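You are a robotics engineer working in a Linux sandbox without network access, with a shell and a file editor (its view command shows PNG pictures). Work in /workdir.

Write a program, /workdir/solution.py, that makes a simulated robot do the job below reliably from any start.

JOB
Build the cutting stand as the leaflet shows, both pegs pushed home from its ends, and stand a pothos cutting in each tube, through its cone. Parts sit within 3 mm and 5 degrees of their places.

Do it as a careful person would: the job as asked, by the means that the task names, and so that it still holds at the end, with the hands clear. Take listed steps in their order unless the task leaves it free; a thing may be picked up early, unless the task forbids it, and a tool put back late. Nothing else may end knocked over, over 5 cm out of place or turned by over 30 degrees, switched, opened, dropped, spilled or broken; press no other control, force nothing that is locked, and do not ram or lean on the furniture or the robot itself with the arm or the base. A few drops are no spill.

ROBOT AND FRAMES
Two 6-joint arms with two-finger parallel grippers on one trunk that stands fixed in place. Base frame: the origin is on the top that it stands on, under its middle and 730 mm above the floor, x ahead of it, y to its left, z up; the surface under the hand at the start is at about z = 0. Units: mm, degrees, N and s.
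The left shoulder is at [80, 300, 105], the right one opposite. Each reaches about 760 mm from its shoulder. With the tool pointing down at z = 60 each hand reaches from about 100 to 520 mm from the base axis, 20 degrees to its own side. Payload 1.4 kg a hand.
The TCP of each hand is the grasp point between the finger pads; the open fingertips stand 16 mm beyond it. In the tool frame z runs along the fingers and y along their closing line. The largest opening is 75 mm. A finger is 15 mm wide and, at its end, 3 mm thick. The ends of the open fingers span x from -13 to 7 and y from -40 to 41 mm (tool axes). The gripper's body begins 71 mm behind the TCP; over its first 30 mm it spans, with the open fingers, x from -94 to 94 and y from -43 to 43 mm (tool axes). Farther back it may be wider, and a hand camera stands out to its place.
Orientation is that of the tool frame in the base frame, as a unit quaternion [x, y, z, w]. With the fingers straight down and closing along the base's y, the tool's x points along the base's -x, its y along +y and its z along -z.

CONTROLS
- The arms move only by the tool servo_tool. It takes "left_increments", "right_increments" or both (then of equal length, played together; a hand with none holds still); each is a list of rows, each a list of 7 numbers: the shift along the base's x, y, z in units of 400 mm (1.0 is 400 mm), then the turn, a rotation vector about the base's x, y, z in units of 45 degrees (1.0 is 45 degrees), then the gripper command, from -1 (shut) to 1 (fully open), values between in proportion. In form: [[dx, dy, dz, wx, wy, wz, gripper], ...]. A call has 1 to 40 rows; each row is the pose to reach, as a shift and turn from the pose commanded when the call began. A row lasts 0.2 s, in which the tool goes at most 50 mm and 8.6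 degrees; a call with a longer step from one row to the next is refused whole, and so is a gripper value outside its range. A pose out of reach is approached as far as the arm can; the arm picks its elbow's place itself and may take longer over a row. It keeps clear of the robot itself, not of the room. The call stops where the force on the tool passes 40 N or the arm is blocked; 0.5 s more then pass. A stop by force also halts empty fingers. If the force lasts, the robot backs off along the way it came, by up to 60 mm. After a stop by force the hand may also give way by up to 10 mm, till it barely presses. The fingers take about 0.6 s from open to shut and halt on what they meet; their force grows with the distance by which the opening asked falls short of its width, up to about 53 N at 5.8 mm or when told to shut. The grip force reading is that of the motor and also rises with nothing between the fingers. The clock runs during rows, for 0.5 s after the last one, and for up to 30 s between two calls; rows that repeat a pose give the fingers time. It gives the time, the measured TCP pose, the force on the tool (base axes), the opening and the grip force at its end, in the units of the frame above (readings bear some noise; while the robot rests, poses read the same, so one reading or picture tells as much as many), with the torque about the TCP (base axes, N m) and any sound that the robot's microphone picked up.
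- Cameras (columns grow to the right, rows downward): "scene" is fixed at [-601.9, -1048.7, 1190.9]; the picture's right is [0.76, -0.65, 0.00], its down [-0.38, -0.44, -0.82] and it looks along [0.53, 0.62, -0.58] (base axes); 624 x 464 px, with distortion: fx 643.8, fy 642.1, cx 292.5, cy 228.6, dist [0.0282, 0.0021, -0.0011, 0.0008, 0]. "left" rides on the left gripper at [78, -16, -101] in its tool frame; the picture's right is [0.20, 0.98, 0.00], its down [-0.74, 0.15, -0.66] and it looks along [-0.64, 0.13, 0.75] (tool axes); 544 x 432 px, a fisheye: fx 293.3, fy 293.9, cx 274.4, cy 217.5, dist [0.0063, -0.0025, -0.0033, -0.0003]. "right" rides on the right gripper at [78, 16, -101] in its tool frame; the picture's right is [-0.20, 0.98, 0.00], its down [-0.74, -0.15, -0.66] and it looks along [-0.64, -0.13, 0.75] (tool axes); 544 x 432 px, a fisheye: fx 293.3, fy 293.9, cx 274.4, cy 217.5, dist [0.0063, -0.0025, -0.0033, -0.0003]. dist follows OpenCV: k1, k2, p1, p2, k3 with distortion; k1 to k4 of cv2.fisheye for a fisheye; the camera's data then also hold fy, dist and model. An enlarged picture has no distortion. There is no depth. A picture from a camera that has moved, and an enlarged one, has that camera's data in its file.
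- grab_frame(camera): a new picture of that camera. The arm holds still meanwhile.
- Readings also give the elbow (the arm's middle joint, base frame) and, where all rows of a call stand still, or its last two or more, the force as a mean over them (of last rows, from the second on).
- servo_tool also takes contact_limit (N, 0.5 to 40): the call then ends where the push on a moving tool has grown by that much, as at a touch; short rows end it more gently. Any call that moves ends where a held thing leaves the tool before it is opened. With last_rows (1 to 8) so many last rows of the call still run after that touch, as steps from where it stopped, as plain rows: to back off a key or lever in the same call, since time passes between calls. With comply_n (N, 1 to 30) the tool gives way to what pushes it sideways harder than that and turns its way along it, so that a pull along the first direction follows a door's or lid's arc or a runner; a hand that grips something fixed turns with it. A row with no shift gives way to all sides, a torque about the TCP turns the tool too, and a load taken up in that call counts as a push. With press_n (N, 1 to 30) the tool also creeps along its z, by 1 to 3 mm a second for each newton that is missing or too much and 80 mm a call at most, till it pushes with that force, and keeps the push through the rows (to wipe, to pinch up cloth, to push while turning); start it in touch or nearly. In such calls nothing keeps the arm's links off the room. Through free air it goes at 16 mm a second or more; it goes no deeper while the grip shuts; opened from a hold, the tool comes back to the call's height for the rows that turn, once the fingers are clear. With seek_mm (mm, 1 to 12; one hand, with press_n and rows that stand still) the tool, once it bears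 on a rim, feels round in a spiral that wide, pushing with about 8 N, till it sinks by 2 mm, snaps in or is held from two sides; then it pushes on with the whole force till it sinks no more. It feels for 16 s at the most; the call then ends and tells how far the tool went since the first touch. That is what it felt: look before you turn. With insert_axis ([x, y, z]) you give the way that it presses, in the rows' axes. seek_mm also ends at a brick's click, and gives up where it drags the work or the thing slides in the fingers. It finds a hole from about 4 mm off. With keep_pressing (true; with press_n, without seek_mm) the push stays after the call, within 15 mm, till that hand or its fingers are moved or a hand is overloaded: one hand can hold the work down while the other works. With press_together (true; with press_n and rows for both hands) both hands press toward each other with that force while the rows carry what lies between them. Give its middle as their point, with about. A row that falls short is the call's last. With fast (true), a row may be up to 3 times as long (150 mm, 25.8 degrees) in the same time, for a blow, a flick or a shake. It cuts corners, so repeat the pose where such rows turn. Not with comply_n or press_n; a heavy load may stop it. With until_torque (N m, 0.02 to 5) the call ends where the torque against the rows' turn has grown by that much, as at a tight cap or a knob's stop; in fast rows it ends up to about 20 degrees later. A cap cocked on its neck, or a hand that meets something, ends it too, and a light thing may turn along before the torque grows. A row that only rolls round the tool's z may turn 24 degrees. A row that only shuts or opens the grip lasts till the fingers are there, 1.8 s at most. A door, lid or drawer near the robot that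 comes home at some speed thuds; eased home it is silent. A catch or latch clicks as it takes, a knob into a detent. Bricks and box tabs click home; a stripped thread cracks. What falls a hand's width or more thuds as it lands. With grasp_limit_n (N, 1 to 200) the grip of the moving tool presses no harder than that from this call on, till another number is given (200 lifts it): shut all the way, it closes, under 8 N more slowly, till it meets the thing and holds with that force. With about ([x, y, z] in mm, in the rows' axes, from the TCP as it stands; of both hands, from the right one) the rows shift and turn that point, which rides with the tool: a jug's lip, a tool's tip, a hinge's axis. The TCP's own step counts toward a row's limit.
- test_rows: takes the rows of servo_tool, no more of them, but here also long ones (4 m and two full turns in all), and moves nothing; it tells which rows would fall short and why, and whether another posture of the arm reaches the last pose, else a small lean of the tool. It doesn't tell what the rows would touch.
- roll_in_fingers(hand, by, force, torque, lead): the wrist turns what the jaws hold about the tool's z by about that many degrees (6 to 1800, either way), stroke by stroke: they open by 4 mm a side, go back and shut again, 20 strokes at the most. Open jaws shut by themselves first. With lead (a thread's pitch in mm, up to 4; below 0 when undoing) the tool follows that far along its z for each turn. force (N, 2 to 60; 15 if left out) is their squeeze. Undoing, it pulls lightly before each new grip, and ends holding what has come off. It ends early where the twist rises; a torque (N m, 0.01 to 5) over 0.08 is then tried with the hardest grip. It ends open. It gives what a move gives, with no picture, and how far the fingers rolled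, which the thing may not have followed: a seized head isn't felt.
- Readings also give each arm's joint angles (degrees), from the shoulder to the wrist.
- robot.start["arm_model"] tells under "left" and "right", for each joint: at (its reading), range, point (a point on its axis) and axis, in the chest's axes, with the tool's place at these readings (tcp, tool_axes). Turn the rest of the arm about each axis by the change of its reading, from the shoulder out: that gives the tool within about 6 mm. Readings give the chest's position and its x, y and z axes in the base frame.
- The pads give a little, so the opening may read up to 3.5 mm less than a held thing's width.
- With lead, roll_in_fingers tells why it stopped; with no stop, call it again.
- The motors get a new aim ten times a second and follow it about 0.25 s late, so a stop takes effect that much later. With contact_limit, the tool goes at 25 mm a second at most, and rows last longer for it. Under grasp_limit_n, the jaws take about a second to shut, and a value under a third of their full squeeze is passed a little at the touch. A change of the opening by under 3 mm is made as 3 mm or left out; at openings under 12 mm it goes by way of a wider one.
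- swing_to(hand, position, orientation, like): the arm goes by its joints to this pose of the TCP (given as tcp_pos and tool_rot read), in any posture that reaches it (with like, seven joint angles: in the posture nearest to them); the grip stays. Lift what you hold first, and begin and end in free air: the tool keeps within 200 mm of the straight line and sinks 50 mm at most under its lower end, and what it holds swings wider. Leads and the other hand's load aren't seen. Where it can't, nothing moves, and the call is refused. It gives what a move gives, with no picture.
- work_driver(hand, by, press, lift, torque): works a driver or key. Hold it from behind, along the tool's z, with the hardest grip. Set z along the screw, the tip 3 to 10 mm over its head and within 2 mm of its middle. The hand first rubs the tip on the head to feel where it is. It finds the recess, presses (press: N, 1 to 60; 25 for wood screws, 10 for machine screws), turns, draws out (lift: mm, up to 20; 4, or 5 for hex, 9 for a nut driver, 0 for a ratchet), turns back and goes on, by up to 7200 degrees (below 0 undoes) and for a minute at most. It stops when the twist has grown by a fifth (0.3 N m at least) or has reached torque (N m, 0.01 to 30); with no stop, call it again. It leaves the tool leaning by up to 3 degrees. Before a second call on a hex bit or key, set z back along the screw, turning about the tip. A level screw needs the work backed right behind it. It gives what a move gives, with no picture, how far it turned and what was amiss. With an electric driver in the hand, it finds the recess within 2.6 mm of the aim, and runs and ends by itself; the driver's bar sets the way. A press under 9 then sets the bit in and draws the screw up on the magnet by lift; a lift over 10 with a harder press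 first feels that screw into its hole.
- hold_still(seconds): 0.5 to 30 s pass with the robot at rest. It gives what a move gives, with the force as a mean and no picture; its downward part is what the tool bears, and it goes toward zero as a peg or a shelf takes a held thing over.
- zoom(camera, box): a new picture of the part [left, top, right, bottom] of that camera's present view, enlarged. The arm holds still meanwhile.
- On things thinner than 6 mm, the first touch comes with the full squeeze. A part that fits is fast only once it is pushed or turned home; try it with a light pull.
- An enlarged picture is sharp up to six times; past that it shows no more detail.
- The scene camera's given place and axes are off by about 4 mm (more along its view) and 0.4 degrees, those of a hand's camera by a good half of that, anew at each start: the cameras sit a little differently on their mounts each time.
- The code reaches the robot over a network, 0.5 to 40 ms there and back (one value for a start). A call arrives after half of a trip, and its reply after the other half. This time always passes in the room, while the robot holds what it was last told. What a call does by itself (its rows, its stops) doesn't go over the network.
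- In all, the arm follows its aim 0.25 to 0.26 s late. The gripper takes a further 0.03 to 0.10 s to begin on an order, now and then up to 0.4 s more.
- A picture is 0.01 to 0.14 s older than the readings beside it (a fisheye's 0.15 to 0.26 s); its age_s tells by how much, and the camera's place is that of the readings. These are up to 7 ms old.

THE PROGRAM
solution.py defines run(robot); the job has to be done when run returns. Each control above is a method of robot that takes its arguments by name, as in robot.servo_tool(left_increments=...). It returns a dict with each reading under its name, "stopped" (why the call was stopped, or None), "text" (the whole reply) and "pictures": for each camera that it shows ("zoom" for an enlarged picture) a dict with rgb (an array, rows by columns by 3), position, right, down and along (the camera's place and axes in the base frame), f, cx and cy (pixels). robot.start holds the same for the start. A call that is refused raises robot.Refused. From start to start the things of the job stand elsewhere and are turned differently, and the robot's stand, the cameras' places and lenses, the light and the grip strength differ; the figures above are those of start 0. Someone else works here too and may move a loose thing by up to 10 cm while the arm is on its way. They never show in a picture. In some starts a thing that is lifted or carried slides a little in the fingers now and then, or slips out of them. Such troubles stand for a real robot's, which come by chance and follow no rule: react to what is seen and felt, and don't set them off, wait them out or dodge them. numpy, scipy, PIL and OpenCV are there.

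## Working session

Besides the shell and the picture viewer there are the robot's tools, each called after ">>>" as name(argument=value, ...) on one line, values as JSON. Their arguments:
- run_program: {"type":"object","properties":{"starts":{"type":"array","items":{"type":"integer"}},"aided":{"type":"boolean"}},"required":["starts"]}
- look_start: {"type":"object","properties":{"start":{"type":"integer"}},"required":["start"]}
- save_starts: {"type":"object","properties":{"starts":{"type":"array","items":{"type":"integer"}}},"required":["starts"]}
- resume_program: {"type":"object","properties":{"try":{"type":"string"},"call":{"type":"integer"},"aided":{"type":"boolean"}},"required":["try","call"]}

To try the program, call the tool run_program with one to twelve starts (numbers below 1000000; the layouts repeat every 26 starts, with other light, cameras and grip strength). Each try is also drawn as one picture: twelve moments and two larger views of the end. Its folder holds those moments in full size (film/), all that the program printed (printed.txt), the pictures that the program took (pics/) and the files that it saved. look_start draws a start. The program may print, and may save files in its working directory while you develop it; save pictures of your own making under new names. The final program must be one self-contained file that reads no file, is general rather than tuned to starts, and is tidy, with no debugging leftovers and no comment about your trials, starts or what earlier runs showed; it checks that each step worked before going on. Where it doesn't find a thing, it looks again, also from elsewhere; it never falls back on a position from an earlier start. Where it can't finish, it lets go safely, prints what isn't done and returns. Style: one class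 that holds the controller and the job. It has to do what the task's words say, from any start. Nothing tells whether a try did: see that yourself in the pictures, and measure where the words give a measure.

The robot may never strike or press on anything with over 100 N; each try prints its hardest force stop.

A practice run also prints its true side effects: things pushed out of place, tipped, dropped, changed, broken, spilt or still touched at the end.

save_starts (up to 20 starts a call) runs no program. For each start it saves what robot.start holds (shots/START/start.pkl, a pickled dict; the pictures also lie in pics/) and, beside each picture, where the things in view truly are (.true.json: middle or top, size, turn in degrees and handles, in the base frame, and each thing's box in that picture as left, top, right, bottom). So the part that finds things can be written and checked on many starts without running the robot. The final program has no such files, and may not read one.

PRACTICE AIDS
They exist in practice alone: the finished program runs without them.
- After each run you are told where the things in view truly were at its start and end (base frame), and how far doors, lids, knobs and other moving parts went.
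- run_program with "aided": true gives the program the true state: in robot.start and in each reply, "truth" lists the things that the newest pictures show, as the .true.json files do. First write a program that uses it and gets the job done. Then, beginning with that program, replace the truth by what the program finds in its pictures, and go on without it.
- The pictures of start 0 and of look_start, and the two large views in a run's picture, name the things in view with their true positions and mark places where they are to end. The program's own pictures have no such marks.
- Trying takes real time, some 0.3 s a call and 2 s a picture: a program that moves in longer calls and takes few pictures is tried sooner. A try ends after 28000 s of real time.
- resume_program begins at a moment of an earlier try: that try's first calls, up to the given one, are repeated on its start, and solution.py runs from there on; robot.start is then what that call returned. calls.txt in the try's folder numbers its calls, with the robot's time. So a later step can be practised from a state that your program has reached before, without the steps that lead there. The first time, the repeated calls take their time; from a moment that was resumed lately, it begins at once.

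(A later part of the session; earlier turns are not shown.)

View /workdir/tmp/o.png

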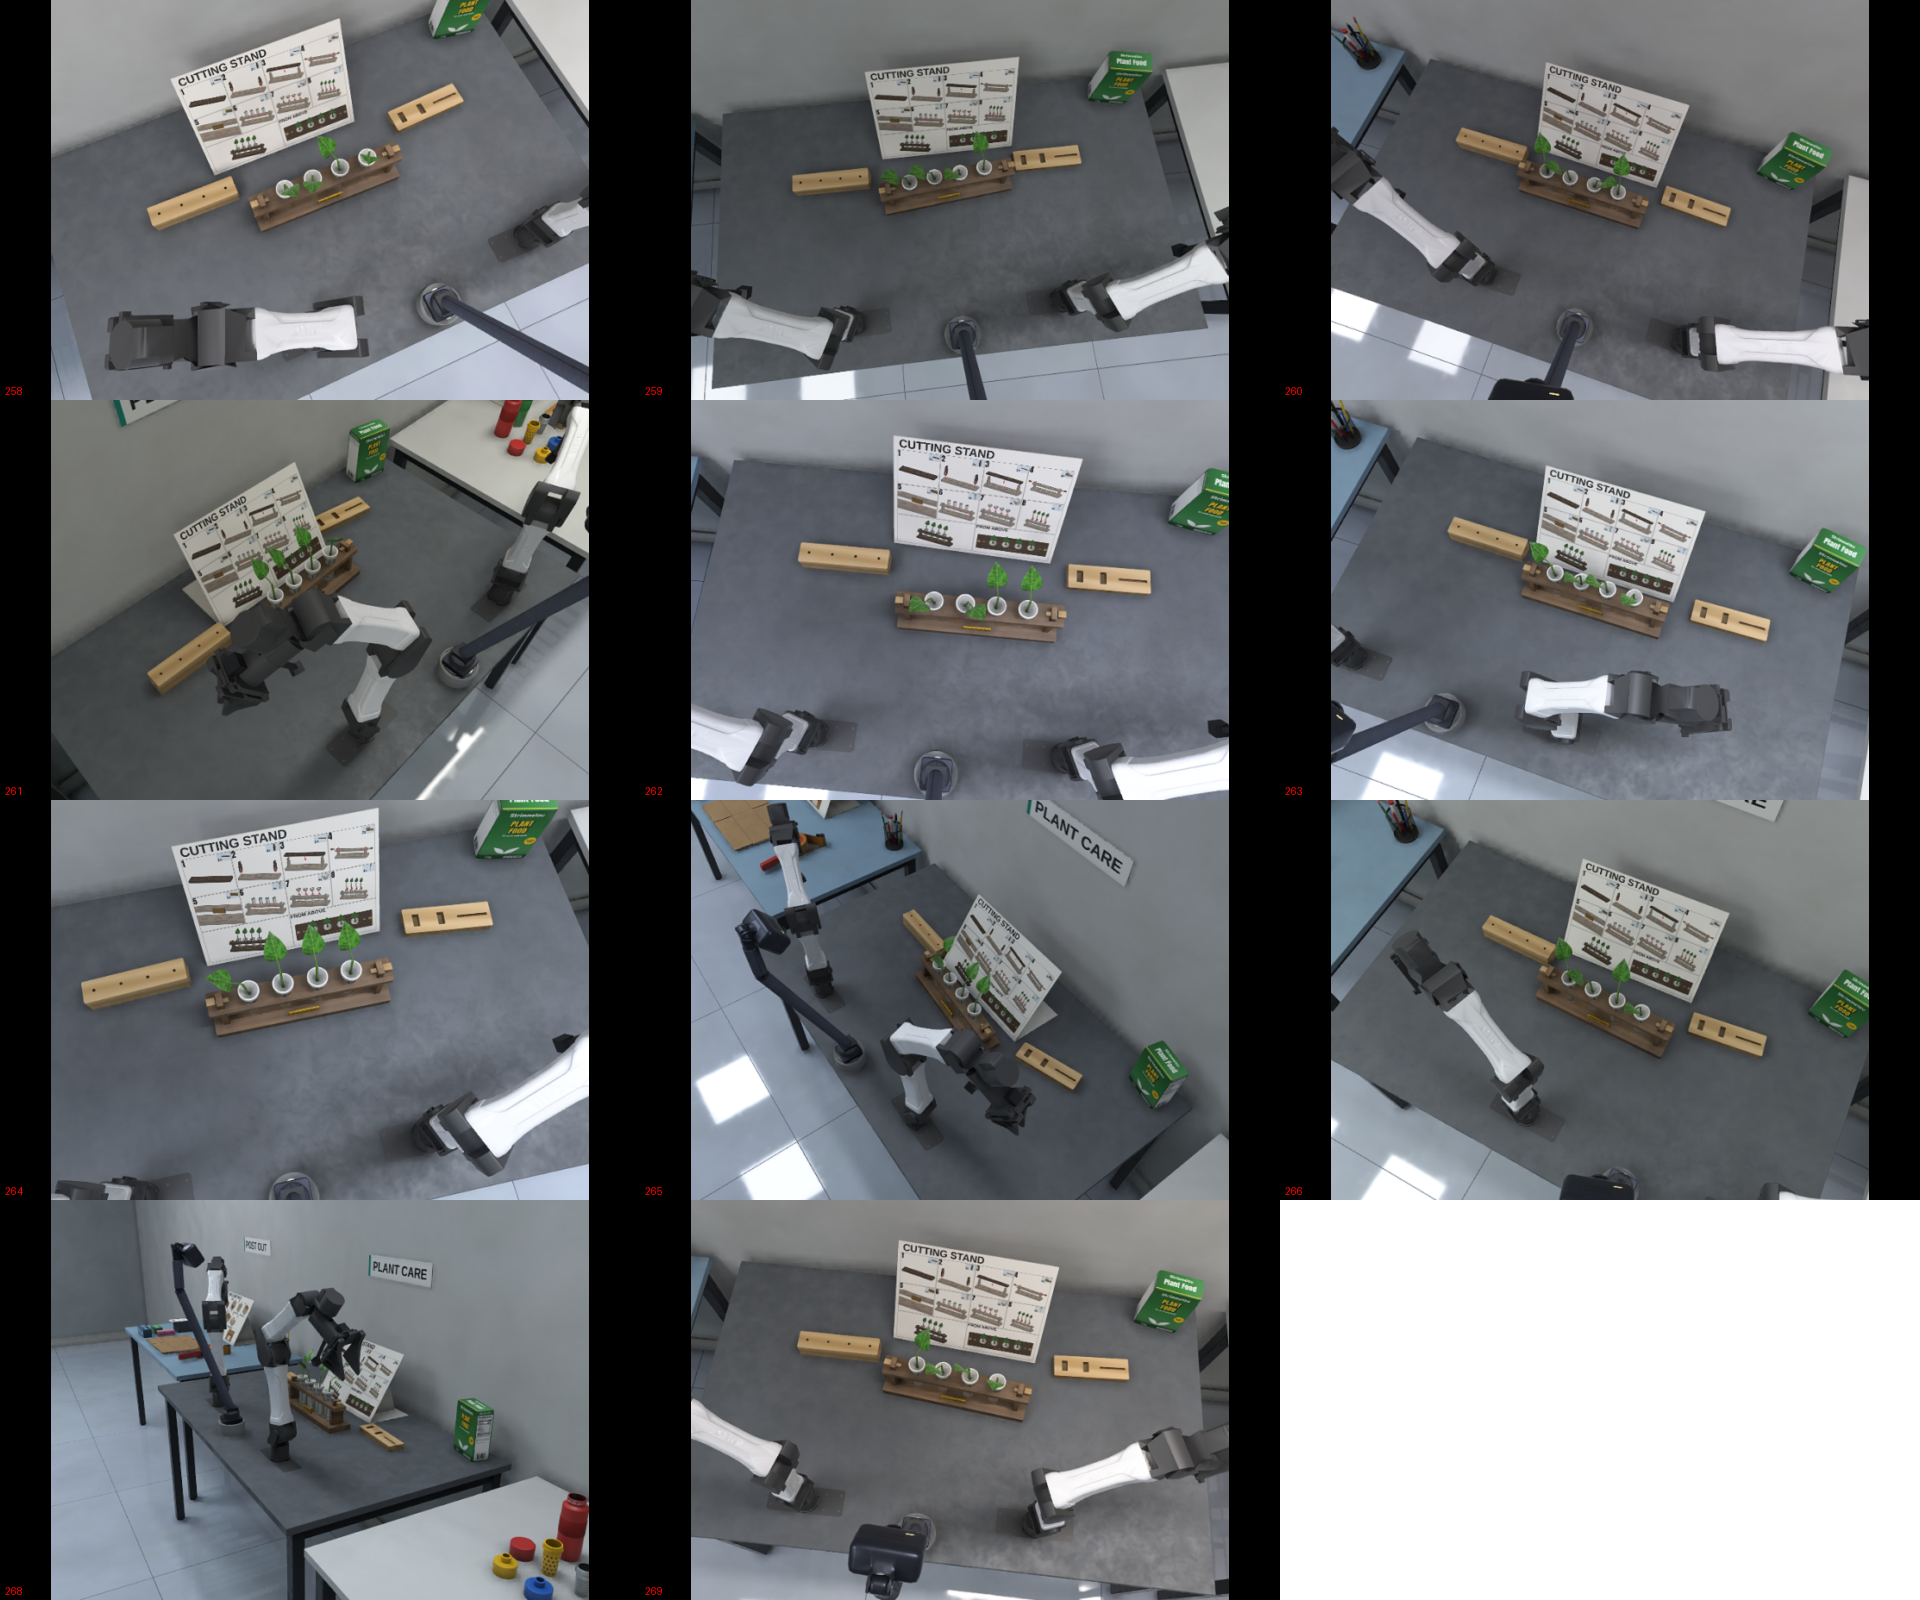

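```bash
cd /workdir && for n in $(seq 258 269); do cmp -s solution.py runs/042_start$n/solution.py && echo -n "$n same; " || echo -n "$n DIFFERS; "; done; echo; grep -hE " step: " runs/042_start2{58,59,60,61,62,63,64,65,66,68,69}/printed.txt | sed -E 's/^ *[0-9]+ s +//' | sort | uniq -c | sort -rn
```

```text
258 same; 259 same; 260 same; 261 same; 262 same; 263 same; 264 same; 265 same; 266 same; 267 same; 268 same; 269 same; 
     15 cutting step: the fingers missed the cutting
      4 peg step: the peg is not where it was
      4 cutting step: the cutting slipped out of the left hand
      3 peg step: the left arm finds no free way
      1 plate step: the plate slipped out of the right hand
      1 cutting step: the cutting has turned too far between the fingers
      1 cutting step: the cutting cannot be seen in the hand
      1 cone step: the cone slipped out of the left hand
```

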